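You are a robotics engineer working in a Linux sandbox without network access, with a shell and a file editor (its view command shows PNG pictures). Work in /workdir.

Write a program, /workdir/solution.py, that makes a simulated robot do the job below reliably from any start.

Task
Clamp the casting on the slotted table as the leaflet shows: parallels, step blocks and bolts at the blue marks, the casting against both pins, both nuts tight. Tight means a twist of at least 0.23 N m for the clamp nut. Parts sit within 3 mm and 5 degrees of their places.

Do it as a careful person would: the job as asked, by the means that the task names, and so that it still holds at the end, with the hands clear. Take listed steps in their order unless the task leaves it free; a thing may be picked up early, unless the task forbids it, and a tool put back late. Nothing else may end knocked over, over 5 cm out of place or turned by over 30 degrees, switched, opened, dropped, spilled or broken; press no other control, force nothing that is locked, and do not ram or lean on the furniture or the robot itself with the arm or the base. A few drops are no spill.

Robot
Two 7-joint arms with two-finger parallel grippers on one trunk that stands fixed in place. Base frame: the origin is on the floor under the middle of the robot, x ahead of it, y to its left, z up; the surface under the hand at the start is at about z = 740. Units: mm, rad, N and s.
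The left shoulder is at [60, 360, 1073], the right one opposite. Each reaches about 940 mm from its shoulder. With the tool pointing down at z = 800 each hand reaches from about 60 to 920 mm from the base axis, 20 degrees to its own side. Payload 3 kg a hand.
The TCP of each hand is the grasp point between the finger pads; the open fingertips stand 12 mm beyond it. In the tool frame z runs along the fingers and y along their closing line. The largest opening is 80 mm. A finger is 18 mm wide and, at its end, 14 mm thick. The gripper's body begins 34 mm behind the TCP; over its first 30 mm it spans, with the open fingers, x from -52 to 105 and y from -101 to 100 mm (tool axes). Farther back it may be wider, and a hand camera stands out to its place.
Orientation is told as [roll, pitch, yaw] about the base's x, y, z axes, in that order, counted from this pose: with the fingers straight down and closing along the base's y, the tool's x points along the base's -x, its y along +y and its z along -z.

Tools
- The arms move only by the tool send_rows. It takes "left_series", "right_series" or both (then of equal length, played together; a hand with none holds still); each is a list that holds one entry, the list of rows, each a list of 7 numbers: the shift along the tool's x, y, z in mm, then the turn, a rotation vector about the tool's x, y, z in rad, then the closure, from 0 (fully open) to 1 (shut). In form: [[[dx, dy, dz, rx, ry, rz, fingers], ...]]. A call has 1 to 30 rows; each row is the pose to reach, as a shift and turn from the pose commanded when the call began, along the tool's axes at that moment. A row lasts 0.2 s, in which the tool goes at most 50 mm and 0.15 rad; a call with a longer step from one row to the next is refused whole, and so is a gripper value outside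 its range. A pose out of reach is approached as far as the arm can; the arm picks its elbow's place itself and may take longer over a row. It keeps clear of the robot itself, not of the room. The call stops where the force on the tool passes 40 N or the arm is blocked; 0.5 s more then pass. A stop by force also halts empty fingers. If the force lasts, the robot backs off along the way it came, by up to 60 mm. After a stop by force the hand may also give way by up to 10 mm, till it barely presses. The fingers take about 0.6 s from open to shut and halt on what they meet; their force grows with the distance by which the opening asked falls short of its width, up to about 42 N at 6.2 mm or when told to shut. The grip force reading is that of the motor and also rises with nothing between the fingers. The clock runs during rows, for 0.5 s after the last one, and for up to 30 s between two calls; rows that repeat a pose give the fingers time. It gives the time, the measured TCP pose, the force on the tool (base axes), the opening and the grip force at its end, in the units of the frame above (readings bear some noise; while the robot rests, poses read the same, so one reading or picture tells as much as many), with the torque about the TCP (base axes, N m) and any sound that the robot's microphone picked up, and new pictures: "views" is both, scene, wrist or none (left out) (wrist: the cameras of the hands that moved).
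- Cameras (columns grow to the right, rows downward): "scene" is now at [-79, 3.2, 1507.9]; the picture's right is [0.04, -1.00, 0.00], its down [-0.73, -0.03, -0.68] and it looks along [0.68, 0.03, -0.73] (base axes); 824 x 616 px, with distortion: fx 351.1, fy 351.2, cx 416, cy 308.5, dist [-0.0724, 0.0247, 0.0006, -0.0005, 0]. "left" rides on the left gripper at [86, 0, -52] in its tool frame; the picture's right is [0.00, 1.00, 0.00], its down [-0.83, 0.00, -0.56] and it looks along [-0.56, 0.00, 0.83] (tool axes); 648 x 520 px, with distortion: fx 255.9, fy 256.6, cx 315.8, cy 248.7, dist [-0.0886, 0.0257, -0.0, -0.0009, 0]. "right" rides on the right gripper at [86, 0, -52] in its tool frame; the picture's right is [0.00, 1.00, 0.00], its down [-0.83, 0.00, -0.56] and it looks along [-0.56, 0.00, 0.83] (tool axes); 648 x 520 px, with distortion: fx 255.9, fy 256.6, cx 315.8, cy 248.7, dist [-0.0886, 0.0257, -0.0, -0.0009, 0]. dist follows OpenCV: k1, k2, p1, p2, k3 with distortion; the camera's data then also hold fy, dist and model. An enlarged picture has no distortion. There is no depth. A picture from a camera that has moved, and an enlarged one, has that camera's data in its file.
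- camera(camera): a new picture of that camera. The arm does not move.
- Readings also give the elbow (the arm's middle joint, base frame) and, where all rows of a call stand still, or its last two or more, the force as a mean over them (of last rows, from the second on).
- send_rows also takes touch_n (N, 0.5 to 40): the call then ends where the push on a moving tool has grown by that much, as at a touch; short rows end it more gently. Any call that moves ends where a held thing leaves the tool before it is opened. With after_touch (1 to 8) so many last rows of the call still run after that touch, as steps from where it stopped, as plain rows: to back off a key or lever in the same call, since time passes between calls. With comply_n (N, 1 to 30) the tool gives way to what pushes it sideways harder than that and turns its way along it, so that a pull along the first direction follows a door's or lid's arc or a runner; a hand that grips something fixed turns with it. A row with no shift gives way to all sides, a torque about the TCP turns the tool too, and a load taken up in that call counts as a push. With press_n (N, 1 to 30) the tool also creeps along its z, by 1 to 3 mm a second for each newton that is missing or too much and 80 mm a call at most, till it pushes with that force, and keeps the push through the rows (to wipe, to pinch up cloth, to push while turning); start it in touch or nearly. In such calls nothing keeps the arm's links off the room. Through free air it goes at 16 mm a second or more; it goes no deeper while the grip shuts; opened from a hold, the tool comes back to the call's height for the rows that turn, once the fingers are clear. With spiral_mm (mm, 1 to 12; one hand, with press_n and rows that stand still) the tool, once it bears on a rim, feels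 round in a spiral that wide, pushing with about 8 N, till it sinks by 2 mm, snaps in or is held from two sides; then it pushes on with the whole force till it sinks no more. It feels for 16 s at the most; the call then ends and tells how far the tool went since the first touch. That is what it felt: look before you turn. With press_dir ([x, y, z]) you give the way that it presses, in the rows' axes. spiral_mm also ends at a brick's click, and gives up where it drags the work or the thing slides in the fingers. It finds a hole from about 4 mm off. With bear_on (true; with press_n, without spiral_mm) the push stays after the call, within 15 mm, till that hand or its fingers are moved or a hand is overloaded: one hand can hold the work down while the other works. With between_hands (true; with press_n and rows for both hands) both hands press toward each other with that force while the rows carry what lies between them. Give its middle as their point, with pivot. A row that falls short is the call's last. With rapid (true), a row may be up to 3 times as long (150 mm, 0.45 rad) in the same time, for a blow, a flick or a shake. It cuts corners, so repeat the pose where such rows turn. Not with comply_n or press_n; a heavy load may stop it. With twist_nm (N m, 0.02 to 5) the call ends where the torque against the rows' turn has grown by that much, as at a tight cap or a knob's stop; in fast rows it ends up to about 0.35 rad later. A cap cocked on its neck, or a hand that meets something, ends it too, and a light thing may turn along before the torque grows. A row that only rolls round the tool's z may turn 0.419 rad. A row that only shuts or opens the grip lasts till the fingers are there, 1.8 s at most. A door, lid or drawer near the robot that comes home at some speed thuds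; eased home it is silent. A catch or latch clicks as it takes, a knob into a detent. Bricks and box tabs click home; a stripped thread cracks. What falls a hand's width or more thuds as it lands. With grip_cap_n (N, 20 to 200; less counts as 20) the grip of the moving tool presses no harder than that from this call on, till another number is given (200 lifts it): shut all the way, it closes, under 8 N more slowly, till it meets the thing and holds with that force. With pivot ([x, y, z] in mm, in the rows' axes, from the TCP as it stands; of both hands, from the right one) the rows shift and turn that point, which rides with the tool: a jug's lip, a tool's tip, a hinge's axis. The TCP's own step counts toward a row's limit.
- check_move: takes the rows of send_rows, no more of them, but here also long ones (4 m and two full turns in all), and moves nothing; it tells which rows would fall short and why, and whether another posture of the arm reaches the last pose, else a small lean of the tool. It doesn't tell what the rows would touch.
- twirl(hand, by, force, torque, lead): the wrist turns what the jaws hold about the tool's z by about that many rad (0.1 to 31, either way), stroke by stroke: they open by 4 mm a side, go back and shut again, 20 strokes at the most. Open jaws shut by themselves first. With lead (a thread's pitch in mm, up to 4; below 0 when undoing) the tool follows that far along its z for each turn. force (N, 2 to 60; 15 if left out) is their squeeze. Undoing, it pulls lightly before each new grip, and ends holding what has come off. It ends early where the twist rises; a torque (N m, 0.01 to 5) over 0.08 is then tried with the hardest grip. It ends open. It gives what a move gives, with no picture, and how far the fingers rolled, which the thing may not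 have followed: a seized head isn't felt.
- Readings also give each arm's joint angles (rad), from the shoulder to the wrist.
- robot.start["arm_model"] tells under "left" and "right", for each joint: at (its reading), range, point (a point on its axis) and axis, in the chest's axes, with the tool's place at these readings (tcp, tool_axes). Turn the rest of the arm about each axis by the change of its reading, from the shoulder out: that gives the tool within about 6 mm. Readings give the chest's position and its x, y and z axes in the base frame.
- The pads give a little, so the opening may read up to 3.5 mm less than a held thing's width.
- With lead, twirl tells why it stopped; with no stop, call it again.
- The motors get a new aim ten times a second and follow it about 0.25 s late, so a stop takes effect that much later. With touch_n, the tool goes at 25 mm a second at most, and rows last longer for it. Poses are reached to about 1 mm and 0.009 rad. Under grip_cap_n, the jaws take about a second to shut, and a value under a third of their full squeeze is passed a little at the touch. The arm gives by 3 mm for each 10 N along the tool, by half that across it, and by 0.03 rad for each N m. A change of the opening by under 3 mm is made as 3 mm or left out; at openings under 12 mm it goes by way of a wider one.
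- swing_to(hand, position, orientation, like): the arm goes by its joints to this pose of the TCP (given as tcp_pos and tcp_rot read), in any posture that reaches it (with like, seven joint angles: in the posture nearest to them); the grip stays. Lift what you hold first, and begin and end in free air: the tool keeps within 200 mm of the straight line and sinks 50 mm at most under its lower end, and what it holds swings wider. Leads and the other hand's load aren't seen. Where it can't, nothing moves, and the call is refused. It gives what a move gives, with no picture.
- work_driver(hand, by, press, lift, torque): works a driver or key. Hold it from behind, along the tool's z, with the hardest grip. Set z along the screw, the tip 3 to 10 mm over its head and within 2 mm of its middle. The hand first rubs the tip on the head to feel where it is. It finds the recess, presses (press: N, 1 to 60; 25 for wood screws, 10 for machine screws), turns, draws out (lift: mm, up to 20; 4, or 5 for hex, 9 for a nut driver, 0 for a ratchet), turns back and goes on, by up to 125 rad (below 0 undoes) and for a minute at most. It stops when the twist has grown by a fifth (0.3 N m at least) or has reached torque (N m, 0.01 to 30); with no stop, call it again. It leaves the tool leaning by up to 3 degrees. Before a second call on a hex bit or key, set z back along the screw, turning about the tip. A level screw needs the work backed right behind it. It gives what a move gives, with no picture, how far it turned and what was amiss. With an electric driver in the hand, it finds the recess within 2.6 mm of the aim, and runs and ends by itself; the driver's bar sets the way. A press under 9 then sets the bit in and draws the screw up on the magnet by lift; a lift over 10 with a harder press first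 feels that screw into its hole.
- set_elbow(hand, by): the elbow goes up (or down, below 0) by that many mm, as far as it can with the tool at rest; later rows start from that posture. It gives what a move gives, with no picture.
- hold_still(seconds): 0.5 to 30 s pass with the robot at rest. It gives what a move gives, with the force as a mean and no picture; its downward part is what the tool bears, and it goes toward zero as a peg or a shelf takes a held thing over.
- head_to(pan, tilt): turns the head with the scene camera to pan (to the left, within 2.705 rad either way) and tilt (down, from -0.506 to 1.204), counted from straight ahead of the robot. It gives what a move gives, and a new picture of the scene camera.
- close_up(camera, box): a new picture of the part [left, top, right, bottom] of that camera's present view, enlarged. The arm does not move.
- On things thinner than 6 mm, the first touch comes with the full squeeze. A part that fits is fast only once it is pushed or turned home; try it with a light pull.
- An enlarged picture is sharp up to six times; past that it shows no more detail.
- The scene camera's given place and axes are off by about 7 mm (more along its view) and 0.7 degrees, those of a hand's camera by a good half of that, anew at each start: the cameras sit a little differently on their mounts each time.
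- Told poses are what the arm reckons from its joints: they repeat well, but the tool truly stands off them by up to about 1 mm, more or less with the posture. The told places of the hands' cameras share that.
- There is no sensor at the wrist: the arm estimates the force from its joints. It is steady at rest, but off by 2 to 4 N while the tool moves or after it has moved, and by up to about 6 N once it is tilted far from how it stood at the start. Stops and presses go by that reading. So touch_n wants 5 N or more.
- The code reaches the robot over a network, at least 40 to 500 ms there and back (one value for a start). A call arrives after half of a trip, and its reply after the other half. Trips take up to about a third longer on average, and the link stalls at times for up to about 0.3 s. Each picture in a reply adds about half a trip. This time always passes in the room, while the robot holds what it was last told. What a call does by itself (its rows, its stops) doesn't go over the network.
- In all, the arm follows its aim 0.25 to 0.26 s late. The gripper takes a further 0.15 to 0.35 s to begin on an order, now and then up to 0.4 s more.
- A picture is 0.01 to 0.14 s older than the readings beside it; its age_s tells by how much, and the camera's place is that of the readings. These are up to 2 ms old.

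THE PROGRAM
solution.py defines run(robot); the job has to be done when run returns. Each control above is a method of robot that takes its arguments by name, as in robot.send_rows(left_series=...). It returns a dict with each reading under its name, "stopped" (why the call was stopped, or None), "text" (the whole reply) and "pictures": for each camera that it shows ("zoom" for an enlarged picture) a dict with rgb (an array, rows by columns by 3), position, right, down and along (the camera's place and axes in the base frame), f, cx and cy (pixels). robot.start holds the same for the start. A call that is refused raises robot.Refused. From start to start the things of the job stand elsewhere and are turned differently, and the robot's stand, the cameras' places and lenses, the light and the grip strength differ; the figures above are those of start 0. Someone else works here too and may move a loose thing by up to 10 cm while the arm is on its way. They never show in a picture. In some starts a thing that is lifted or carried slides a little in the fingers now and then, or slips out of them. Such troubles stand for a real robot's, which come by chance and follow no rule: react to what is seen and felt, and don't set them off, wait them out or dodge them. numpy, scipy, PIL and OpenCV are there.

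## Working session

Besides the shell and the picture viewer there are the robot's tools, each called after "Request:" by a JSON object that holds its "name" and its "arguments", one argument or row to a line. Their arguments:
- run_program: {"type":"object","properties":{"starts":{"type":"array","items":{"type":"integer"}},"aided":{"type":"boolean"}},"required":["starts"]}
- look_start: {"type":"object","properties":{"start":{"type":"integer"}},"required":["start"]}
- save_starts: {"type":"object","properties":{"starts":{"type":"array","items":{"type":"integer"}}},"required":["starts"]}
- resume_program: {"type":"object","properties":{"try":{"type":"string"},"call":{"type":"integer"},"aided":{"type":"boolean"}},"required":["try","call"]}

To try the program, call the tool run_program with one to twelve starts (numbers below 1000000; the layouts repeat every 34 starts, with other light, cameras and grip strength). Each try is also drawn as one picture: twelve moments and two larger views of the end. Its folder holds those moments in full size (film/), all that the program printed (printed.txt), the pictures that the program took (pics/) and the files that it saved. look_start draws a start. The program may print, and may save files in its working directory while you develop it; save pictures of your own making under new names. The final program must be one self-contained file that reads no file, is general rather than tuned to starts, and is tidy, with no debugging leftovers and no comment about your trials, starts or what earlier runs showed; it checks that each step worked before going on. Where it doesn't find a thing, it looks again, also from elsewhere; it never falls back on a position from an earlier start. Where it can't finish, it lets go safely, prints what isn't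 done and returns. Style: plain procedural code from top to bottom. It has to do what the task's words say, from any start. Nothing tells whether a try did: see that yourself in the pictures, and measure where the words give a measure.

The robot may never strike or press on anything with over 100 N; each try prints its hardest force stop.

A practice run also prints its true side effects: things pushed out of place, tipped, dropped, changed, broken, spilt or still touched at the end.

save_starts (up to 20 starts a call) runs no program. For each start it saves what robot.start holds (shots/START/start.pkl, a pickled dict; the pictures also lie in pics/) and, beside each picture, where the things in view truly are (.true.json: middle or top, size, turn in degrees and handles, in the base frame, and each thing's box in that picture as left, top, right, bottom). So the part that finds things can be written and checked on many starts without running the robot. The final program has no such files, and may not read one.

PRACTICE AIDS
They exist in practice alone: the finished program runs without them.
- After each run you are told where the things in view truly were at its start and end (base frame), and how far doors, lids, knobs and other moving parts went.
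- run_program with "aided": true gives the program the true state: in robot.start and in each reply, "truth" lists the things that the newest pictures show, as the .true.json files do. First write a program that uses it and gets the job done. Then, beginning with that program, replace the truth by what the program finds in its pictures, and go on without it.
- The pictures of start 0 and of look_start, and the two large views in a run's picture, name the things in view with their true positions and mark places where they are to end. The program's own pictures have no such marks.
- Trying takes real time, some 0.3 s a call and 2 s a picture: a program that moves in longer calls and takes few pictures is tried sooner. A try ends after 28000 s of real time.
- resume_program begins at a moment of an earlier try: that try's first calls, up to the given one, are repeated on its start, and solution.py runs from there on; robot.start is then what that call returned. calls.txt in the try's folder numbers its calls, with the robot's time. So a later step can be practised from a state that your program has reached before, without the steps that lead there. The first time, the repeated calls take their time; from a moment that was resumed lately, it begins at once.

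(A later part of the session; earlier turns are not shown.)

```bash
cd /workdir && cat src/10_shapes.py src/20_vision.py
```

```text
"""Clamp the casting on the slotted table, step by step as the leaflet shows.

The hand cameras are calibrated on the table's blue marks. Every part is found by
fitting its shape to the edges in the pictures, gripped where the hand has room,
measured again in the fingers, set in its place and checked there.
Units are mm, N and degrees; poses are 4 x 4 matrices.
"""
import re
from types import SimpleNamespace as Record

import cv2
import numpy as np
from numpy.linalg import inv, norm
from scipy.optimize import least_squares
from scipy.spatial import ConvexHull
from scipy.spatial.transform import Rotation

cv2.setNumThreads(1)

BENCH_Z = 740.0
HANDS = {"left": 1, "right": -1}
UP = np.array([0.0, 0.0, 1.0])

job = Record()      # what is known of the robot and the bench; run() fills it


class Trouble(Exception):
    """A step did not work out."""


# ---------------------------------------------------------------- poses

def pose_of(position=(0, 0, 0), axes=np.eye(3)):
    pose = np.eye(4)
    pose[:3, :3], pose[:3, 3] = axes, position
    return pose


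def shift(x=0.0, y=0.0, z=0.0):
    return pose_of((x, y, z))


def turn(axis, degrees):
    """A turn about 'x', 'y', 'z' or a unit vector."""
    if isinstance(axis, str):
        axis = np.eye(3)["xyz".index(axis)]
    return pose_of(axes=cv2.Rodrigues(np.radians(degrees) * np.asarray(axis, float))[0])


def apply(pose, points):
    return np.asarray(points, float) @ pose[:3, :3].T + pose[:3, 3]


def turned_about(pose, point, rotation):
    return shift(*point) @ rotation @ shift(*-np.asarray(point)) @ pose


def unit(vectors):
    return vectors / np.maximum(norm(vectors, axis=-1, keepdims=True), 1e-9)


def angle_between(a, b):
    return np.degrees(np.arctan2(norm(np.cross(a, b), axis=-1), np.sum(a * b, -1)))


def bearing(vector):
    return np.degrees(np.arctan2(vector[..., 1], vector[..., 0]))


def wrap(degrees, period=360.0):
    return (degrees + period / 2) % period - period / 2


def aligning(a, b):
    """The shortest turn that takes direction a to direction b."""
    return turn(unit(np.cross(a, b)), angle_between(a, b))


def ramp(value, low, high):
    return np.clip((value - low) / (high - low), 0, 1)


# ---------------------------------------------------------------- shapes

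def box(x0, x1, y0, y1, z0, z1):
    return np.array([[x, y, z] for x in (x0, x1) for y in (y0, y1) for z in (z0, z1)], float)


def arc(radius, z, x=0.0, y=0.0, start=0, end=360, steps=24):
    angles = np.radians(np.linspace(start, end, steps + 1))
    return np.c_[x + radius * np.cos(angles), y + radius * np.sin(angles), np.full(steps + 1, z)]


def lathe(*profile, x=0.0, y=0.0, steps=24):
    """A round body from (radius, z) pairs."""
    return np.vstack([arc(radius, z, x, y, steps=steps)[:-1] for radius, z in profile])


def slab(outline, y0, y1):
    """An outline in x and z, drawn out along y."""
    return np.array([[x, y, z] for x, z in outline for y in (y0, y1)], float)


def rectangle(x0, x1, y0, y1, z):
    return np.array([[x0, y0, z], [x1, y0, z], [x1, y1, z], [x0, y1, z], [x0, y0, z]], float)


def make_shape(pieces, lines=(), spacing=2.0):
    """A solid of convex pieces, with points along its edges.

    lines are (polyline, face normal) pairs: rims of holes and painted marks.
    Soft edges lie on round faces and show only where they form the outline.
    """
    hulls = [ConvexHull(piece) for piece in pieces]
    planes = [np.unique(hull.equations.round(5), axis=0) for hull in hulls]
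    edges = []
    for index, hull in enumerate(hulls):
        normals = hull.equations[:, :3]
        for face, neighbours in enumerate(hull.neighbors):
            for corner, other in enumerate(neighbours):
                if other > face and normals[face] @ normals[other] < 0.9999:
                    a, b = hull.points[np.delete(hull.simplices[face], corner)]
                    edges.append((a, b, normals[face], normals[other], index))
    for line, normal in lines:
        edges += [(a, b, normal, normal, -1) for a, b in zip(line, line[1:])]
    rows = []
    for a, b, first, second, index in edges:
        count = max(1, int(norm(b - a) / spacing))
        rows += [np.r_[a + (b - a) * (k + 0.5) / count, unit(b - a), first, second, norm(b - a) / count, index]
                 for k in range(count)]
    rows = np.array(rows)
    for index, faces in enumerate(planes):
        seam = (rows[:, :3] @ faces[:, :3].T + faces[:, 3]).max(1) < 0.02
        rows = rows[~seam | (rows[:, 13] == index) | (rows[:, 13] < 0)]
    corners = np.vstack(pieces)
    centre = (corners.min(0) + corners.max(0)) / 2
    balance = np.average([piece.mean(0) for piece in pieces], 0, [hull.volume for hull in hulls])
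    return Record(pieces=pieces, planes=planes, corners=corners, centre=centre, balance=balance,
                  radius=norm(corners - centre, axis=1).max(), points=rows[:, :3], tangents=rows[:, 3:6],
                  first=rows[:, 6:9], second=rows[:, 9:12], lengths=rows[:, 12],
                  soft=(np.sum(rows[:, 6:9] * rows[:, 9:12], 1) > 0.94) & (rows[:, 13] >= 0))


# The slotted table: origin in the middle of its top, x along the slots toward the pin holes.
BLUE_MARKS = [(x0, x1, *sorted((side * y0, side * y1))) for side in (1, -1)
              for x0, x1, y0, y1 in ((-36, 12, 87, 111), (9, 19, 7, 38), (-19, -9, 7, 38))]
TABLE = make_shape(
    [box(-70, 70, -115, 115, -32, -19)]
    + [box(-70, 70, y0, y1, -11.5, 0) for y0, y1 in ((-115, -66), (-54, -6), (6, 54), (66, 115))]
    + [box(-70, 70, y0, y1, -19, -11.5) for y0, y1 in ((-115, -69.7), (-50.3, -9.7), (9.7, 50.3), (69.7, 115))],
    [(rectangle(*mark, 0.2), UP) for mark in BLUE_MARKS]
    + [(arc(5.4, 0, 33, y, steps=16), UP) for y in (30, -30)], spacing=3.0)

# The parts stand upright on their origins.
SHAPES = {
    "parallel": make_shape([box(-37.85, 37.85, -4.95, 4.95, 0.15, 17.85)]),
    "pin": make_shape([lathe((7, 12.3), (7.2, 45.3), (6.5, 46)), lathe((4.3, 0), (5, 0.8), (5, 12.3))]),
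    "casting": make_shape([box(-41.7, 41.7, -25.75, 25.75, 0.4, 23.5), lathe((16.8, 23.5), (16.8, 32.8))],
                          [(arc(8.9, 32.8), UP)]),
    "bolt": make_shape([np.array([[a * u, b * v, z] for a in (1, -1) for b in (1, -1)
                                  for u, v in ((8.8, 6.8), (6.8, 8.8)) for z in (0.1, 5.9)]),
                        lathe((4.9, 5.9), (4.9, 86), (4, 87))]),
    "block": make_shape([box(0, 23.9, -11.9, 11.9, 0.1, 41.9), box(-12, 0, -11.9, 11.9, 0.1, 27.9),
                         box(-23.9, -12, -11.9, 11.9, 0.1, 13.9)]),
    "strap": make_shape([slab([(38.9, 0.1), (38.9, 12.9), (-25.5, 12.9), (-38.9, 5.8), (-38.9, 0.1)], -12.9, 12.9)],
                        [(np.vstack([arc(5.8, z, 1.4, 0, -90, 90, 8), arc(5.8, z, -14.2, 0, 90, 270, 8),
                                     [[1.4, -5.8, z]]]), normal) for z, normal in ((12.9, UP), (0.1, -UP))]),
    "washer": make_shape([lathe((11.9, 0), (12.5, 0.6), (12.5, 4.4), (11.9, 5), steps=32)],
                         [(arc(5.9, 5), UP), (arc(5.9, 0), -UP)]),
    "nut": make_shape([lathe((13.5, 3), (14.2, 3.7), (14.2, 14.5), (14, 15.4), (13.4, 16), steps=32),
                       lathe((11.9, 0.1), (11.9, 3), steps=32)], [(arc(5.5, 16), UP), (arc(5.5, 0.1), -UP)]),
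}
ROUND = ("pin", "bolt", "washer", "nut")
FOOTPRINTS = {"casting": 2700, "strap": 1000, "block": 900, "parallel": 700, "nut": 450, "bolt": 250,
              "washer": 300, "pin": 140}        # the least area of bench that each covers

# A tray has its origin in the middle of its top; on it are holders for bolt, pin, washer and strap.
TRAY_BOARD = make_shape([box(-140, 140, -110, 110, -12, 0)], spacing=4.0)
TRAYS = {side: make_shape(TRAY_BOARD.pieces
                          + [lathe((radius, 0), (radius, height), x=x, y=y * sign, steps=12)
                             for x, y, radius, height in ((-100, 25, 17.5, 8), (-100, 80, 11.5, 10), (-15, -55, 9, 8))]
                          + [box(-5, 15, 45 * sign + y - 4, 45 * sign + y + 4, 0, 8) for y in (-28, 28)], spacing=50)
         for side, sign in HANDS.items()}

# The leaflet leans back from its origin, the middle of its lower edge.
LEAFLET = make_shape([slab([(-3, 0), (-3, 5), (139, 266), (200, 0)], -218, 218)], spacing=50)

# The hand, in the tool's frame. A finger's origin is on its pad.
FINGER = make_shape([box(-9, 9, 0, 13.7, -6.5, 12),
                     np.vstack([box(-9, 9, 0, 13.7, -7, -6.5), box(-10, 10, 11, 25.5, -24.5, -24)]),
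                     box(-10, 10, 11, 25.5, -34, -24)], spacing=50)
PALM = make_shape([box(-21, 21, -101, 101, -104, -34), box(-52, -21, -17, 17, -82, -45),
                   slab([(92, -48), (108, -69), (88, -90), (21, -100), (21, -80), (71, -60)], -16, 16),
                   lathe((48, -104), (68, -170), (68, -280), steps=10)], spacing=50)
POINTING_DOWN = turn("y", 180)


# ---------------------------------------------------------------- pictures

def make_view(picture, hand):
    """A picture without distortion, with its camera and its colour channels."""
    rgb, f, cx, cy = picture["rgb"], picture["f"], picture["cx"], picture["cy"]
    if "dist" in picture:
        lens = np.array([[f, 0, cx], [0, picture["fy"], cy], [0, 0, 1]])
        rgb = cv2.undistort(rgb, lens, np.array(picture["dist"], float), None,
                            np.array([[f, 0, cx], [0, f, cy], [0, 0, 1]]))
    axes = Rotation.from_matrix(np.c_[picture["right"], picture["down"], picture["along"]]).as_matrix()
    told = pose_of(picture["position"], axes)
    red, green, blue = cv2.split(np.log(cv2.GaussianBlur(rgb.astype(np.float32), (0, 0), 1.0) + 4))
    warmth, blueness = red - green, blue - green
    level = np.exp(green / 2) / 10
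    return Record(hand=hand, told=told, camera=told @ job.mount_error.get(hand, np.eye(4)), tool=None,
                  load=[], f=f, middle=np.array([cx, cy]), size=np.array(rgb.shape[1::-1]),
                  warmth=warmth, blueness=blueness, light=green,
                  contrast=cv2.merge([2 * level, 1.5 * level * warmth, 1.2 * level * blueness]))


def project(view, points):
    seen = (points - view.camera[:3, 3]) @ view.camera[:3, :3]
    return seen[..., :2] / np.maximum(seen[..., 2:], 1.0) * view.f + view.middle


def sight_lines(view, pixels):
    flat = (pixels - view.middle) / view.f
    return np.concatenate([flat, np.ones_like(flat[..., :1])], -1) @ view.camera[:3, :3].T


def onto_level(view, pixels, z):
    rays, eye = sight_lines(view, pixels), view.camera[:3, 3]
    return eye + rays * (z - eye[2]) / np.minimum(rays[..., 2:], -1e-3)


def pixels_per_mm(view, point):
    return view.f / max((point - view.camera[:3, 3]) @ view.camera[:3, 2], 20.0)


def in_picture(view, pixels, border=2):
    return np.all((pixels > border) & (pixels < view.size - 1 - border), -1)


def sample(image, pixels, outside=0.0):
    return cv2.remap(image, pixels.astype(np.float32), None, cv2.INTER_LINEAR, borderValue=outside)


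def silhouette(view, things):
    """The pixels covered by (shape, pose) pairs."""
    mask = np.zeros(view.size[::-1], np.uint8)
    for shape, pose in things:
        for piece in shape.pieces:
            pixels = np.clip(project(view, apply(pose, piece)), -8000, 8000)
            cv2.fillConvexPoly(mask, cv2.convexHull(np.int32(pixels * 8)), 1, cv2.LINE_8, 3)
    return mask


def grown(mask, pixels):
    """A mask grown, or shrunk, by so many pixels."""
    side = 2 * int(round(abs(pixels))) + 1
    kernel = cv2.getStructuringElement(cv2.MORPH_ELLIPSE, (side, side))
    return (cv2.dilate if pixels > 0 else cv2.erode)(mask, kernel)


# ---------------------------------------------------------------- fitting shapes to edges

def hidden_by(shape, points, eye, margin=-0.1):
    """Which points the shape hides from the eye (all in the shape's frame)."""
    hidden = np.zeros(len(points), bool)
    near = norm(np.cross(shape.centre - eye, unit(eye - points)), axis=1) < shape.radius + 2
    if near.any():
        for faces in shape.planes:
            height = points[near] @ faces[:, :3].T + faces[:, 3] - margin
            slope = (eye - points[near]) @ faces[:, :3].T + 1e-9
            cut = -height / slope
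            hidden[near] |= np.where(slope < 0, cut, 0).max(1) < np.where(slope > 0, cut, 1).min(1)
    return hidden


def visible_edges(shape, pose, view, others=()):
    """The edge points that a view shows: their numbers, pixels, directions and outline sides."""
    eye = apply(inv(pose), view.camera[:3, 3])
    first = np.sum((eye - shape.points) * shape.first, 1) > 0
    second = np.sum((eye - shape.points) * shape.second, 1) > 0
    seen = np.flatnonzero((first != second) | (first & ~shape.soft))
    seen = seen[~hidden_by(shape, shape.points[seen], eye)]
    seen = seen[in_picture(view, project(view, apply(pose, shape.points[seen])), 4)]
    for other, other_pose, margin in others:
        frame = inv(other_pose) @ pose
        seen = seen[~hidden_by(other, apply(frame, shape.points[seen]), apply(frame, eye), margin)]
    points = shape.points[seen]
    pixels = project(view, apply(pose, points))
    along = unit(project(view, apply(pose, points + 0.1 * shape.tangents[seen])) - pixels)
    across = along[:, ::-1] * [1, -1]
    outward = project(view, apply(pose, points + 0.1 * (shape.first + shape.second)[seen])) - pixels
    across *= np.where(np.sum(across * outward, 1) < 0, -1, 1)[:, None]
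    return seen, pixels, along, across, (first != second)[seen]


def measure_edges(shape, pose, view, reach, others=()):
    """Look for the picture's edges within reach of the shape's.

    Each one found gives a plane through the camera in which the shape's point must lie.
    """
    seen, pixels, along, across, outline = visible_edges(shape, pose, view, others)
    if len(seen) < 5:
        return None
    scale = pixels_per_mm(view, apply(pose, shape.centre))
    span = max(reach * scale, 2.0)
    offsets = np.arange(-np.ceil(span) - 2, np.ceil(span) + 2.1, 0.5)
    line = pixels[:, None] + across[:, None] * offsets[:, None]
    profile = sum(sample(view.contrast, np.clip(line + k * max(1.0, 0.4 * scale) * along[:, None], 0, view.size - 1))
                  for k in (-2, -1, 0, 1, 2)) / 5
    slope, offsets = norm(profile[:, 6:] - profile[:, :-6], axis=2), offsets[3:-3]
    before, here, after = slope[:, :-2], slope[:, 1:-1], slope[:, 2:]
    appeal = np.sqrt(np.minimum(here, 0.5)) * np.exp(-0.7 * (offsets[1:-1] / span) ** 2)
    appeal *= (here >= before) & (here > after)
    best = np.arange(len(seen)), appeal.argmax(1)
    bend = np.minimum(before[best] - 2 * here[best] + after[best], -1e-6)
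    offset = offsets[1:-1][best[1]] + 0.25 * np.clip((before[best] - after[best]) / bend, -2, 2)
    found = pixels + across * offset[:, None]
    normals = unit(np.cross(sight_lines(view, found), sight_lines(view, found + along)))
    strength = ramp(here[best], 0.025, 0.09) * (appeal[best] > 0)
    return Record(view=view, points=shape.points[seen], normals=normals, strength=strength, outline=outline,
                  lengths=shape.lengths[seen], blur=0.12 + 0.45 / scale)


def misses(edges, pose):
    return np.sum((apply(pose, edges.points) - edges.view.camera[:3, 3]) * edges.normals, 1)


def fit_shape(shape, pose, views, reaches=(4, 2.5, 1.5, 1), leeway=(5, 5, 5, 10, 10, 10), frame=np.eye(3),
              others=lambda view: ()):
    """Move a shape onto the edges in the views; gives its pose and the share of edges that agree.

    leeway is how far it may plausibly shift (mm) and turn (degrees) along the frame's axes.
    """
    axes = np.kron(np.eye(2), frame)
    prior = axes @ np.diag(1 / np.r_[leeway[:3], np.radians(leeway[3:])] ** 2) @ axes.T
    moved, found = np.zeros(6), []
    for reach in reaches:
        found = [measure_edges(shape, pose, view, reach, others(view)) for view in views]
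        found = [edges for edges in found if edges]
        for width in (0.6, 0.4, 0.25):
            centre = apply(pose, shape.centre)
            matrix, vector = prior.copy(), -prior @ moved
            for edges in found:
                miss = misses(edges, pose)
                weight = edges.strength * np.minimum(edges.lengths, 2) / (edges.blur ** 2 * 12)
                weight = weight / (1 + (miss / max(width * reach, 1.5 * edges.blur)) ** 2) ** 2
                rows = np.c_[edges.normals, np.cross(apply(pose, edges.points) - centre, edges.normals)]
                matrix += rows.T @ (rows * weight[:, None])
                vector -= rows.T @ (weight * miss)
            step = np.linalg.solve(matrix, vector)
            pose = shift(*step[:3]) @ turned_about(pose, centre, pose_of(axes=cv2.Rodrigues(step[3:])[0]))
            moved += step
    agreed = total = 0.0
    for edges in found:
        weight = edges.lengths * np.where(edges.outline, 1.0, 0.5)
        agreed += np.sum(weight * edges.strength * np.exp(-0.5 * (misses(edges, pose) / (2 * edges.blur)) ** 2))
        total += weight.sum()
    return pose, agreed / (total + 10)


def ridges_of(view, scale, spread):
    """The edges of a view, smeared over so many mm, with their directions as doubled angles."""
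    contrast = cv2.GaussianBlur(view.contrast, (0, 0), max(0.3, 0.27 * spread * scale))
    dx, dy = (cv2.Sobel(contrast, cv2.CV_32F, *order) / 8 for order in ((1, 0), (0, 1)))
    power = np.sum(dx * dx + dy * dy, 2) + (0.025 / max(1.0, 0.46 * spread * scale)) ** 2
    return [cv2.GaussianBlur(np.sum(part, 2) / power, (0, 0), spread * scale)
            for part in (dx * dx - dy * dy, 2 * dx * dy)]


def doubled(directions):
    return np.c_[directions[:, 0] ** 2 - directions[:, 1] ** 2, 2 * directions[:, 0] * directions[:, 1]]


def likely_poses(shape, poses, shifts, view, others, count=4):
    """Try each pose with each shift in one view; gives the best few to start a fit from."""
    ridges = np.dstack(ridges_of(view, pixels_per_mm(view, apply(poses[0], shape.centre)), 0.5))
    trials = []
    for pose in poses:
        seen, _, _, across, _ = visible_edges(shape, pose, view, others)
        if len(seen) > 5:
            found = sample(ridges, project(view, apply(pose, shape.points[seen]) + shifts[:, None]))
            scores = np.sum(found * doubled(across), 2) @ shape.lengths[seen] / (shape.lengths[seen].sum() + 10)
            for _ in range(2):
                best = scores.argmax()
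                trials.append((scores[best], shift(*shifts[best]) @ pose))
                scores[norm(shifts - shifts[best], axis=1) < 2.5] = -1
    return [pose for _, pose in sorted(trials, key=lambda trial: -trial[0])[:count]]


# ---------------------------------------------------------------- the slotted table

def calibrate_cameras(views):
    """Find each hand camera's error of mounting and the table's pose from views of the table."""
    found, tables = [], []
    for view in views:
        table, score = table_from_marks(view)
        if score > 0.3:
            table, share = fit_shape(TABLE, table, [view], (5, 3, 2, 1.5, 1), (8, 8, 8, 1, 1, 2), others=in_the_way)
            if share > 0.3:
                found.append(measure_edges(TABLE, table, view, 1.0, in_the_way(view)))
                tables.append(table)
    if any(sum(edges.view.hand == hand for edges in found) < 2 for hand in HANDS):
        return False

    def unpack(values):
        errors = {hand: pose_of(six[:3], cv2.Rodrigues(np.radians(six[3:]))[0])
                  for hand, six in zip(HANDS, values[:12].reshape(2, 6))}
        return errors, shift(*values[12:15]) @ turn("z", values[15])

    def residuals(values):
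        errors, table = unpack(values)
        rows = [values[:12] / np.tile([4, 4, 4, 0.6, 0.6, 0.6], 2) * 0.5, [40 * (values[14] - BENCH_Z - 32)]]
        for edges in found:
            seen = apply(inv(edges.view.told @ errors[edges.view.hand]) @ table, edges.points)
            rows.append(np.sum(seen * (edges.normals @ edges.view.camera[:3, :3]), 1) * edges.strength)
        return np.concatenate(rows)

    guess = np.r_[np.zeros(12), tables[0][:2, 3], BENCH_Z + 32, bearing(tables[0][:3, 0])]
    guess = least_squares(residuals, guess).x
    job.mount_error, job.table = unpack(least_squares(residuals, guess, loss="soft_l1", f_scale=0.3).x)
    for view in views:
        view.camera = view.told @ job.mount_error[view.hand]
    return True
```

```bash
cd /workdir && cat src/25_find.py src/30_motion.py
```

```text
# ---------------------------------------------------------------- finding things

def match_on_level(view, evidence, z, outlines, yaws, middle, reach, against):
    """Find a flat pattern in an image of evidence; gives its pose and how well it matches."""
    cell = 2.0
    half = int(max(norm(outline, axis=1).max() for outline in outlines) / cell) + 10
    count = int(reach / cell) + half
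    x, y = np.mgrid[-count:count + 1, -count:count + 1] * cell + np.asarray(middle)[:2, None, None]
    level = sample(evidence.astype(np.float32), project(view, np.dstack([x, y, np.full_like(x, z)])))
    level = cv2.GaussianBlur(level, (0, 0), 1.0)
    best = None, 0.0
    for yaw in yaws:
        pattern = np.zeros((2 * half + 1, 2 * half + 1), np.uint8)
        for outline in outlines:
            cv2.fillConvexPoly(pattern, np.int32((apply(turn("z", yaw), outline)[:, 1::-1] / cell + half) * 8), 1, 8, 3)
        rim = grown(pattern, 8) - pattern
        weights = np.float32(pattern / pattern.sum() - against * (rim / rim.sum()))
        _, score, _, (column, row) = cv2.minMaxLoc(cv2.matchTemplate(level, weights, cv2.TM_CCORR))
        if score > best[1]:
            best = shift(x[row + half, 0], y[0, column + half], z) @ turn("z", yaw), score
    return best


def table_from_marks(view):
    tint = view.blueness - view.warmth
    return match_on_level(view, ramp(tint - np.median(tint), 0.45, 0.65), BENCH_Z + 32,
                          [rectangle(*mark, 0) for mark in BLUE_MARKS], np.arange(-60, 60.1, 1.5), (650, 0), 300, 0.7)


def learn_mat_colour(views):
    """The green mat's colour as each camera sees it, from the views of the table."""
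    for hand in HANDS:
        colours = np.vstack([np.c_[view.warmth[around], view.blueness[around]] for view in views if view.hand == hand
                             for around in [grown(silhouette(view, [(TABLE, job.table)]), 8) == 0]])
        greenest = np.percentile(colours[:, 0], 20)
        job.mat_colour[hand] = np.median(colours[abs(colours[:, 0] - greenest) < 0.07], 0)


def off_mat(view):
    return ramp(view.warmth - job.mat_colour[view.hand][0], 0.07, 0.15)


def find_tray(side, views):
    """The wooden tray on one side of the table."""
    view = views[0]
    wood = ramp(view.warmth - job.mat_colour[view.hand][0], 0.2, 0.33)
    tray, score = match_on_level(view, wood, BENCH_Z + 12, [rectangle(-140, 140, -110, 110, 0)],
                                 np.arange(-45, 45.1, 2), job.table[:3, 3] + [0, 290 * HANDS[side], 0], 130, 0.7)
    if score > 0.4:
        tray, share = fit_shape(TRAY_BOARD, tray, views, (8, 5, 3, 2, 1.5), (8, 8, 0.3, 0.05, 0.05, 3))
        if share > 0.3:
            job.trays[side] = tray
    return side in job.trays


def find_leaflet(view):
    """The leaflet that stands behind the table, from the line on which its paper meets the mat."""
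    warmth, blueness = job.mat_colour[view.hand]
    paper = off_mat(view) * ramp(view.blueness - blueness, -0.22, -0.12)
    paper *= ramp(view.light - np.median(view.light[off_mat(view) < 0.5]), 0.0, 0.25)
    paper = cv2.morphologyEx(np.float32(paper), cv2.MORPH_CLOSE, np.ones((45, 45)))
    count, labels, stats, _ = cv2.connectedComponentsWithStats(np.uint8(paper > 0.5))
    if count < 2:
        return False
    rows, columns = np.nonzero(labels == 1 + stats[1:, cv2.CC_STAT_AREA].argmax())
    spots = onto_level(view, np.c_[columns, rows][::7].astype(float), BENCH_Z)
    best = 0, None
    for yaw in np.arange(-50, 50.1, 1):
        local = apply(turn("z", -yaw), spots)
        front = np.percentile(local[:, 0], 0.3)
        row = local[local[:, 0] < front + 12, 1]
        if len(row) > best[0]:
            best = len(row), turn("z", yaw) @ shift(front, (row.min() + row.max()) / 2, BENCH_Z), np.ptp(row)
    if best[2] > 200:
        job.leaflet = best[1]
    return job.leaflet is not None


def furniture():
    """What stands on the bench besides the parts, as (shape, pose) pairs."""
    things = [(TABLE, job.table), (LEAFLET, job.leaflet)] + [(TRAYS[side], pose) for side, pose in job.trays.items()]
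    return [(shape, pose) for shape, pose in things if pose is not None]


def mark_foreground(view):
    """Add to a view where it shows something other than mat and tray, and the features used in searching."""
    if hasattr(view, "foreground"):
        return
    scale = pixels_per_mm(view, onto_level(view, view.size / 2, BENCH_Z + 15))
    trays = silhouette(view, [(TRAYS[side], pose) for side, pose in job.trays.items()])
    table = silhouette(view, [(TABLE, job.table)])
    blind = grown(silhouette(view, hand_in_view(view)), 6 + 0.03 * view.f)
    wood = (trays > table) & (blind == 0) & (view.warmth > job.mat_colour[view.hand][0] + 0.27)
    if wood.sum() > 8000:
        job.wood_colour[view.hand] = np.median(view.warmth[wood]), np.median(view.blueness[wood])
    warmth, blueness = job.wood_colour.get(view.hand, job.mat_colour[view.hand] + [0.38, -0.22])
    greyness = view.blueness - blueness - 1.5 * (view.warmth - warmth)
    small = cv2.resize(view.light, None, fx=0.25 / scale, fy=0.25 / scale, interpolation=cv2.INTER_AREA)
    around = cv2.blur(cv2.morphologyEx(small, cv2.MORPH_CLOSE, np.ones((17, 17))), (5, 5))
    view.shade = view.light - cv2.resize(around, tuple(view.size))
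    view.brass = ramp(-greyness, 0.2, 0.35)
    off_wood = np.maximum.reduce([ramp(greyness, 0.17, 0.3), view.brass, ramp(-view.shade, 0.75, 1.05)])
    either = grown(trays, 1 + scale) > grown(trays, -1 - scale)
    foreground = np.where(either, np.minimum(off_mat(view), off_wood), np.where(trays, off_wood, off_mat(view)))
    tops = silhouette(view, [(TRAY_BOARD, pose @ np.diag([1, 1, 0, 1])) for pose in job.trays.values()])
    view.known = (grown(table, 1 + scale) == 0) & (blind == 0)
    view.known &= (grown(np.uint8(trays > tops), 1) == 0) | (view.brass > 0.5)
    if job.leaflet is not None:
        view.known &= silhouette(view, [(LEAFLET, job.leaflet)]) == 0
    if job.bench is not None:
        view.known &= (silhouette(view, [(job.bench, np.eye(4))]) | trays) > 0
    view.foreground = np.float32(foreground * view.known)

    spread = 1.6 * scale
    known = cv2.GaussianBlur(np.float32(view.known), (0, 0), spread)
    smooth = cv2.GaussianBlur(view.foreground, (0, 0), spread) / np.maximum(known, 0.05)
    falls = [-cv2.Sobel(smooth, cv2.CV_32F, *order) * known * spread * 2.5 / 8 for order in ((1, 0), (0, 1))]
    view.features = np.float32(np.dstack(falls + ridges_of(view, scale, 1.3))).reshape(-1, 4)


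def note_bench(views):
    """Widen the known extent of the bench by the mat that these views show."""
    spots = [] if job.bench is None else [job.bench.corners[:, :2]]
    for view in views:
        mat = cv2.morphologyEx(np.uint8(off_mat(view) < 0.3), cv2.MORPH_OPEN, np.ones((7, 7)))
        rows, columns = np.nonzero(mat[::3, ::3])
        seen = onto_level(view, np.c_[columns, rows] * 3.0, BENCH_Z)[:, :2]
        spots.append(seen[norm(seen - job.table[:2, 3], axis=1) < 800])
    outline = cv2.approxPolyDP(cv2.convexHull(np.float32(np.vstack(spots))), 1.5, True)[:, 0]
    job.bench = make_shape([np.array([[x, y, z] for x, y in outline for z in (BENCH_Z - 1, BENCH_Z)])], spacing=500)


def resting_ways(kind):
    """The attitudes in which a part may lie, coarsely spaced."""
    faces, period = {
        "parallel": ([("x", 0), ("x", 90)], 180),
        "casting": ([("x", 0), ("x", 90), ("x", 180), ("y", 90)], 180),
        "block": ([("x", 0), ("x", 90), ("x", -90), ("y", 90), ("y", -131)], 360),
        "strap": ([("x", 0), ("x", 180), ("x", 90), ("x", -90)], 360),
        "pin": ([("x", 0), ("x", 180), ("x", 90)], 360),
        "bolt": ([("x", 0), ("x", 93)], 360),
        "washer": ([("x", 0), ("x", 30), ("x", 90)], 360),
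        "nut": ([("x", tilt) for tilt in range(0, 181, 30)], 360),
    }[kind]
    ways = []
    for axis, tilt in faces:
        yaws = np.arange(0, period, 30 if kind in ("nut", "washer") else 12)
        if kind in ROUND and tilt in (0, 180):
            yaws = yaws[:7] if kind == "bolt" else yaws[:1]
        ways += [turn("z", yaw) @ turn(axis, tilt) for yaw in yaws]
    return ways


def best_spot(shape, attitude, views, spots, levels):
    """Among spots for its middle and levels to rest on, where a part in this attitude matches the views best."""
    rise = -apply(attitude, shape.corners - shape.centre)[:, 2].min()
    places = np.array([np.c_[spots, np.full(len(spots), level + rise)] for level in levels]).reshape(-1, 3)
    middle = places.mean(0)
    pose = shift(*middle) @ attitude @ shift(*-shape.centre)
    scores = np.zeros(len(places))
    for view in views:
        seen, pixels, _, across, outline = visible_edges(shape, pose, view)
        if outline.sum() < 8:
            continue
        keep = slice(None, None, 1 + len(seen) // 70)
        lengths, pixels, across, outline = shape.lengths[seen][keep], pixels[keep], across[keep], outline[keep]
        rim, ridge = lengths * outline / max(lengths @ outline, 1), 0.6 * lengths / lengths.sum()
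        weights = np.c_[across * rim[:, None], doubled(across) * ridge[:, None]]
        at = np.rint((project(view, places) - project(view, middle))[:, None] + pixels).astype(int)
        at = np.clip(at[..., 1], 0, view.size[1] - 1) * view.size[0] + np.clip(at[..., 0], 0, view.size[0] - 1)
        scores += view.features.take(at, axis=0).reshape(len(places), -1) @ np.float32(weights).ravel()
    best = scores.argmax()
    return scores[best] / len(views), shift(*places[best] - middle) @ pose


def likeness(kind, pose, views, others=()):
    """How well a part's outline and colour agree with the foreground of the views, from 0 to 1."""
    shape, fills, rims, colours = SHAPES[kind], [], [], []
    for view in views:
        scale = pixels_per_mm(view, pose[:3, 3])
        body = silhouette(view, [(shape, pose)])
        free = view.known & (grown(silhouette(view, others), scale) == 0)
        inside = (grown(body, -0.8 * scale) > 0) & free
        rim = (grown(body, 1 + 4 * scale) > grown(body, 1 + scale)) & free
        if inside.sum() > 20 and rim.sum() > 20:
            fills.append(view.foreground[inside].mean())
            rims.append(view.foreground[rim].mean())
            colours.append((view.brass[inside].mean(), np.median(view.shade[inside])))
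    if not fills:
        return 0.7
    brass, shade = np.mean(colours, 0)
    if kind == "nut":
        colour = ramp(brass, 0.1, 0.4)
    elif kind == "block":
        colour = ramp(-shade, 0.4, 0.7)
    elif kind in ("strap", "bolt"):
        colour = ramp(-brass, -0.5, -0.2)
    else:
        colour = ramp(-brass, -0.5, -0.2) * ramp(shade, -0.9, -0.6)
    return ramp(np.mean(fills), 0.3, 0.75) * (1 - 0.8 * np.mean(rims)) * colour


def search_part(kind, views, spots, others=()):
    """The best pose of a part whose middle is over one of the spots, and its grade."""
    shape = SHAPES[kind]
    levels = [BENCH_Z, BENCH_Z + 12] + [BENCH_Z + 20] * (kind in ("strap", "washer"))
    trials = sorted((best_spot(shape, way, views, spots, levels) for way in resting_ways(kind)), key=lambda t: -t[0])
    if trials[0][0] < 0.25:
        return trials[0][1], 0.0
    nudges = [np.eye(4), turn("z", 6), turn("z", -6)]
    nudges += [turn("z", yaw) @ turn("x", 13) @ turn("z", -yaw) for yaw in range(0, 360, 60)]
    nearby = np.mgrid[-3:3.1:1.5, -3:3.1:1.5].reshape(2, -1).T
    results = []
    for score, pose in trials[:4]:
        if score > 0.75 * trials[0][0]:
            middle, attitude = apply(pose, shape.centre), pose_of(axes=pose[:3, :3])
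            foot = apply(pose, shape.corners)[:, 2].min()
            feet = sorted({*levels, *np.clip(foot + np.array([-8, -4, 4]), BENCH_Z, None)})
            _, pose = max((best_spot(shape, nudge @ attitude, views, middle[:2] + nearby, feet) for nudge in nudges),
                          key=lambda t: t[0])
            pose, share = fit_shape(shape, pose, views, (3, 2.5, 2, 1.5, 1), others=lambda view: in_the_way(view, others))
            sunk = ramp(BENCH_Z - apply(pose, shape.corners)[:, 2].min(), 2, 5)
            results.append((pose, share * likeness(kind, pose, views, others) * (1 - sunk)))
    return max(results, key=lambda result: result[1])


def unexplained_patches(views, things):
    """Patches of the bench, as lists of spots, over which all views show something other than these things."""
    cell = 3.0
    x, y = np.mgrid[300:1050:cell, -750:750:cell]
    filled = np.zeros(x.shape, np.uint8)
    rests = [view.foreground * (1 - grown(silhouette(view, things), 1.5)) for view in views]
    for z in BENCH_Z + np.array([4, 10, 16, 23, 30]):
        pixels = [project(view, np.dstack([x, y, np.full_like(x, z)])) for view in views]
        filled |= np.min([sample(rest, at) for rest, at in zip(rests, pixels)], 0) > 0.55
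    count, labels = cv2.connectedComponents(cv2.morphologyEx(filled, cv2.MORPH_OPEN, np.ones((2, 2)), anchor=(0, 0)))
    patches = []
    for label in range(1, count):
        patch = np.uint8(labels == label)
        if 8 <= patch.sum() < 2500:
            inside = grown(cv2.morphologyEx(patch, cv2.MORPH_CLOSE, np.ones((5, 5))), 1) > 0
            patches.append(np.c_[x[inside], y[inside]])
    return patches


def find_parts(views, wanted, known):
    """Explain what the views show by parts of the wanted kinds; gives (kind, pose, grade) triples."""
    for view in views:
        mark_foreground(view)
    wanted, known, found, tried = list(wanted), list(known), [], set()
    for _ in range(3):
        offers = []
        for spots in unexplained_patches(views, known):
            if spots.tobytes() in tried:
                continue
            tried.add(spots.tobytes())
            spots = spots[::1 + len(spots) // 500]
            kinds = [kind for kind in FOOTPRINTS if kind in wanted and FOOTPRINTS[kind] < 9 * len(spots) + 2000 * (len(spots) > 240)]
            for kind in sorted(kinds, key=lambda kind: abs(np.log(2 * FOOTPRINTS[kind] / (9 * len(spots))))):
                offers.append((kind, *search_part(kind, views, spots, known)))
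                if offers[-1][2] > 0.7:
                    break
        for kind, pose, grade in sorted(offers, key=lambda offer: -offer[2]):
            if grade > 0.3 and kind in wanted and not any(overlap((SHAPES[kind], pose), thing) for thing in known):
                wanted.remove(kind)
                known.append((SHAPES[kind], pose))
                found.append((kind, pose, grade))
        if not offers or not wanted:
            break
    return found


def overlap(first, second):
    """Whether two (shape, pose) pairs claim the same space."""
    for (shape, pose), (other, other_pose) in ((first, second), (second, first)):
        points = apply(inv(other_pose) @ pose, shape.centre + 0.6 * (shape.points - shape.centre))
        inside = np.any([(points @ faces[:, :3].T + faces[:, 3]).max(1) < 0 for faces in other.planes], 0)
        if inside.mean() > 0.1:
            return True
    return False


# ---------------------------------------------------------------- room for the hands

def skin(shape, spacing):
    """Points all over a shape's surface."""
    points = []
    for piece in shape.pieces:
        for a, b, c in piece[ConvexHull(piece).simplices]:
            count = int(2 * max(norm(a - b), norm(b - c), norm(c - a)) / spacing) + 1
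            u, v = np.array(np.triu_indices(count + 1))[:, :, None] / count
            points.append(a * u + b * (v - u) + c * (1 - v))
    points = np.vstack([shape.corners] + points)
    return points[np.unique(np.rint(points / spacing), axis=0, return_index=True)[1]]


FINGER_SKIN = np.vstack([FINGER.corners, skin(FINGER, 4.0)])
PALM_SKIN = np.vstack([PALM.corners, skin(PALM, 9.0)])
PALM_SKIN = np.vstack([PALM_SKIN[PALM_SKIN[:, 2] > -104], PALM_SKIN[PALM_SKIN[:, 2] <= -104][::8]])
MAP_CORNER, MAP_SIZE = np.array([150.0, -900.0]), np.array([1100, 1800])


def finger_poses(opening):
    return [turn("z", yaw) @ shift(y=opening / 2) for yaw in (0, 180)]


def finger_points(opening):
    return np.vstack([apply(pose, FINGER_SKIN) for pose in finger_poses(opening)])


def hand_points(opening):
    return np.vstack([finger_points(opening), PALM_SKIN])


def height_map(things):
    """The height of the bench and these things over each square millimetre."""
    heights = np.full(MAP_SIZE, BENCH_Z, np.float32)
    for shape, pose in things:
        for piece, faces in zip(shape.pieces, shape.planes):
            corners, faces = apply(pose, piece), faces @ inv(pose)
            low = np.clip(corners[:, :2].min(0) - MAP_CORNER, 0, MAP_SIZE).astype(int)
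            high = np.clip(corners[:, :2].max(0) - MAP_CORNER + 2, 0, MAP_SIZE).astype(int)
            window = np.s_[low[0]:high[0], low[1]:high[1]]
            cells = np.moveaxis(np.mgrid[window], 0, -1) + MAP_CORNER
            rising = faces[:, 2] >= 0
            cuts = -(cells @ faces[:, :2].T + faces[:, 3]) / (faces[:, 2] + np.where(rising, 1e-6, -1e-6))
            top, bottom = cuts[..., rising].min(-1), cuts[..., ~rising].max(-1)
            heights[window] = np.maximum(heights[window], np.where(top > bottom, top, 0))
    return heights


def height_at(heights, points):
    cells = np.clip((points[..., :2] - (MAP_CORNER - 0.5)).astype(int), 0, MAP_SIZE - 1)
    return heights[cells[..., 0], cells[..., 1]]


def headroom(heights, points):
    """How far the lowest of the points stays above the height map."""
    return (points[..., 2] - height_at(heights, points)).min(-1)


def parts_about(*but):
    """The parts whose places are known, as (shape, pose) pairs."""
    return [(SHAPES[part.kind], part.pose) for part in job.parts
            if part.pose is not None and not any(part is other for other in (job.held, *but))]


def hand_in_view(view):
    if view.tool is None:
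        return []
    return [(FINGER, view.tool @ pose) for pose in finger_poses(view.opening)] + view.load


def in_the_way(view, others=(), margin=1.0):
    """What may hide an edge in a view, as (shape, pose, margin) triples."""
    return ([(shape, pose, margin) for shape, pose in hand_in_view(view)]
            + [(shape, pose, -0.4) for shape, pose in others])


def strain(hand, tools):
    """How awkward tool poses are for an arm; 100 or more is beyond it."""
    x, y, z, position = np.moveaxis(tools[..., :3, :], -1, 0)
    back = job.shoulders[hand] - (position - 207 * z)
    across, aside, along = (np.sum(back * axis, -1) for axis in (x, y, z))
    stretch = np.hypot(np.hypot(across, aside) - 88, along)
    roll = np.degrees(np.arctan2(aside, across))
    near_stop = abs(wrap(roll + 45 * HANDS[hand]))
    return (6 * ramp(stretch, 660, 712) + 100 * (stretch > 712) + abs(roll) / 90
            + 5 * ramp(near_stop, 115, 150) + 100 * (near_stop > 150))


# ---------------------------------------------------------------- moving

def command(name, **arguments):
    """Call the robot and keep its readings."""
    reply = getattr(job.robot, name)(**arguments)
    if "left_tcp_pos" in reply:
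        job.readings = reply
    return reply


def tool_of(hand):
    attitude = Rotation.from_euler("xyz", job.readings[hand + "_tcp_rot"]).as_matrix()
    return pose_of(job.readings[hand + "_tcp_pos"], attitude) @ POINTING_DOWN


def opening_of(hand):
    return job.readings[hand + "_gripper_width"]


def rows_for(hand, poses):
    moves = inv(tool_of(hand)) @ np.array(poses)
    rows = np.c_[moves[:, :3, 3], Rotation.from_matrix(moves[:, :3, :3]).as_rotvec(),
                 np.full(len(moves), job.closure[hand])]
    return {hand + "_series": [rows.tolist()]}


def follow(hand, poses, **options):
    """Go through the poses, a row for each; tells whether something stopped the hand."""
    for first in range(0, len(poses), 30):
        reply = command("send_rows", **rows_for(hand, poses[first:first + 30]), **options)
        if job.held and opening_of(hand) < job.grip.width - 4.5:
            kind = job.held.kind
            forget(job.held)
            job.held = None
            raise Trouble(f"the {kind} slipped out")
        if reply["stopped"]:
            return True
    return False


def route(hand, start, end, step=35.0, turn_step=7.0):
    """Poses on a straight line, the tool turning the way that its last joint allows."""
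    ends = []
    for pose in (start, end):
        lean = aligning(-UP, pose[:3, 2])
        yaw = bearing(-(inv(lean) @ pose)[:3, 0])
        middle = bearing(pose[:3, 3] - job.shoulders[hand]) - 45 * HANDS[hand]
        ends.append(np.r_[pose[:3, 3], np.degrees(cv2.Rodrigues(lean[:3, :3])[0][:, 0]), middle + wrap(yaw - middle)])
    change = ends[1] - ends[0]
    count = int(max(norm(change[:3]) / step, (norm(change[3:6]) + abs(change[6])) / turn_step)) + 1
    return [shift(*way[:3]) @ turn(unit(way[3:6]), norm(way[3:6])) @ turn("z", way[6]) @ POINTING_DOWN
            for way in np.linspace(*ends, count + 1)[1:]]


def move(hand, target, step=20.0, **options):
    """Go straight to a pose; tells whether something stopped the hand."""
    return follow(hand, route(hand, tool_of(hand), target, step), **options)


def rise(hand, height):
    return move(hand, shift(z=height) @ tool_of(hand), 12.0)


def set_fingers(hand, opening):
    job.closure[hand] = float(np.clip(1 - opening / 80, 0, 1))
    command("send_rows", **rows_for(hand, [tool_of(hand)]))


def way_over(hand, start, end, points, heights):
    """Poses that lead from start to end over everything in between."""
    probes = np.array([start] + route(hand, start, end, 8.0, 3.0))
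    room = headroom(heights, points @ probes[:, :3, :3].transpose(0, 2, 1) + probes[:, None, :3, 3])
    cruise = np.max(probes[:, 2, 3] - room + 14, initial=0.0, where=room < 14)
    above = [shift(z=max(0.0, cruise - pose[2, 3])) @ pose for pose in (start, end)]
    step = 25.0 if job.held else 35.0
    return (route(hand, start, above[0], 15.0) + [above[0]] + route(hand, *above, step)
            + [above[1]] + route(hand, above[1], end, 15.0))


def travel(hand, target):
    """Take a hand, and what it holds, to a pose."""
    points = hand_points(opening_of(hand))
    if job.held:
        points = np.vstack([points, apply(job.hold, SHAPES[job.held.kind].points)])
    heights = grown(height_map(furniture() + parts_about()), 6)
    if follow(hand, way_over(hand, tool_of(hand), target, points, heights)):
        raise Trouble(f"the {hand} hand was stopped on its way")
    miss = inv(target) @ tool_of(hand)
    if norm(miss[:3, 3]) > 4 or np.trace(miss) < 3.997:
        raise Trouble(f"the {hand} hand did not get there")


def park(hand):
    """Take a hand up and out to its own side, and bring its elbow back upright."""
    rest = shift(530, 520 * HANDS[hand], 1090) @ POINTING_DOWN
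    if norm(tool_of(hand) - rest) > 10:
        travel(hand, rest)
        heading = np.radians(bearing(rest[:3, 3] - job.shoulders[hand]))
        command("swing_to", hand=hand, position=rest[:3, 3].tolist(), orientation=[0, 0, 0],
                like=[-heading, -0.1, 0, 2.1, 0, 1.1, -heading])


def take_over(hand):
    """Make this the working hand; the other makes way."""
    if job.working not in (hand, None):
        park(job.working)
    job.working = hand


def within_reach(hand, stations):
    """Ask the robot whether the hand can go through these poses."""
    take_over(hand)
    poses = []
    for start, end in zip([tool_of(hand)] + stations, stations):
        poses += route(hand, start, end, 300.0, 50.0)
    return "fall short" not in command("check_move", **rows_for(hand, poses[:30]))["text"]


# ---------------------------------------------------------------- looking

def picture_of(hand, point, radius):
    """An enlarged view of what lies within so many mm of a point."""
    lens = job.robot.start["pictures"][hand]
    seen = apply(inv(tool_of(hand) @ job.mounts[hand] @ job.mount_error.get(hand, np.eye(4))), point)
    matrix = np.array([[lens["f"], 0, lens["cx"]], [0, lens["fy"], lens["cy"]], [0, 0, 1]])
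    middle = cv2.projectPoints(seen[None], np.zeros(3), np.zeros(3), matrix, np.array(lens["dist"], float))[0].ravel()
    size = np.array(lens["rgb"].shape[1::-1])
    half = size * np.clip(radius * lens["f"] / seen[2] / size[1], 0.085, 0.5)
    middle = np.clip(middle, half, size - half)
    picture = command("close_up", camera=hand, box=[int(edge) for edge in np.r_[middle - half, middle + half]])
    view = make_view(picture["pictures"]["zoom"], hand)
    view.tool, view.opening = tool_of(hand), opening_of(hand)
    return view


def looking_pose(hand, point, distance, azimuth, elevation, aside):
    """The tool pose that shows a point from a direction, so many degrees clear of the picture's middle."""
    mount = job.mounts[hand]
    sight = turn("y", aside)[:3, :3] @ mount[:3, 2]
    attitude = turn("z", azimuth) @ turn("y", elevation - 90 + angle_between(sight, UP)) @ POINTING_DOWN
    return shift(*point - apply(attitude, mount[:3, 3] + distance * sight)) @ attitude


def look_at(hand, point, distance, radius, directions):
    """Views of a point from as near to each (azimuth, elevation) as the arm gets."""
    heights = grown(height_map(furniture() + parts_about()), 10)
    ahead = bearing(point - job.shoulders[hand])
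    aside = np.clip(np.degrees(np.arctan2(radius, distance)) - 14, 0, 14)
    views = []
    for azimuth, elevation in directions:
        offers = [(abs(swing) / 12 + abs(dip) / 6 + back / 25,
                   looking_pose(hand, point, distance + back, ahead + azimuth + swing, elevation + dip, aside))
                  for swing in range(-45, 46, 15) for dip in (10, 0, -10, -20, -30) for back in (0, 50, 120)]
        offers = sorted(((cost + strain(hand, pose), pose) for cost, pose in offers), key=lambda offer: offer[0])
        clear = [pose for cost, pose in offers
                 if cost < 100 and headroom(heights, apply(pose, hand_points(opening_of(hand)))) > 20]
        pose = next((pose for pose in clear[:6] if within_reach(hand, [pose])), None)
        if pose is None:
            raise Trouble(f"the {hand} hand finds no place to look from")
        travel(hand, pose)
        views.append(picture_of(hand, point, radius))
    return views
```

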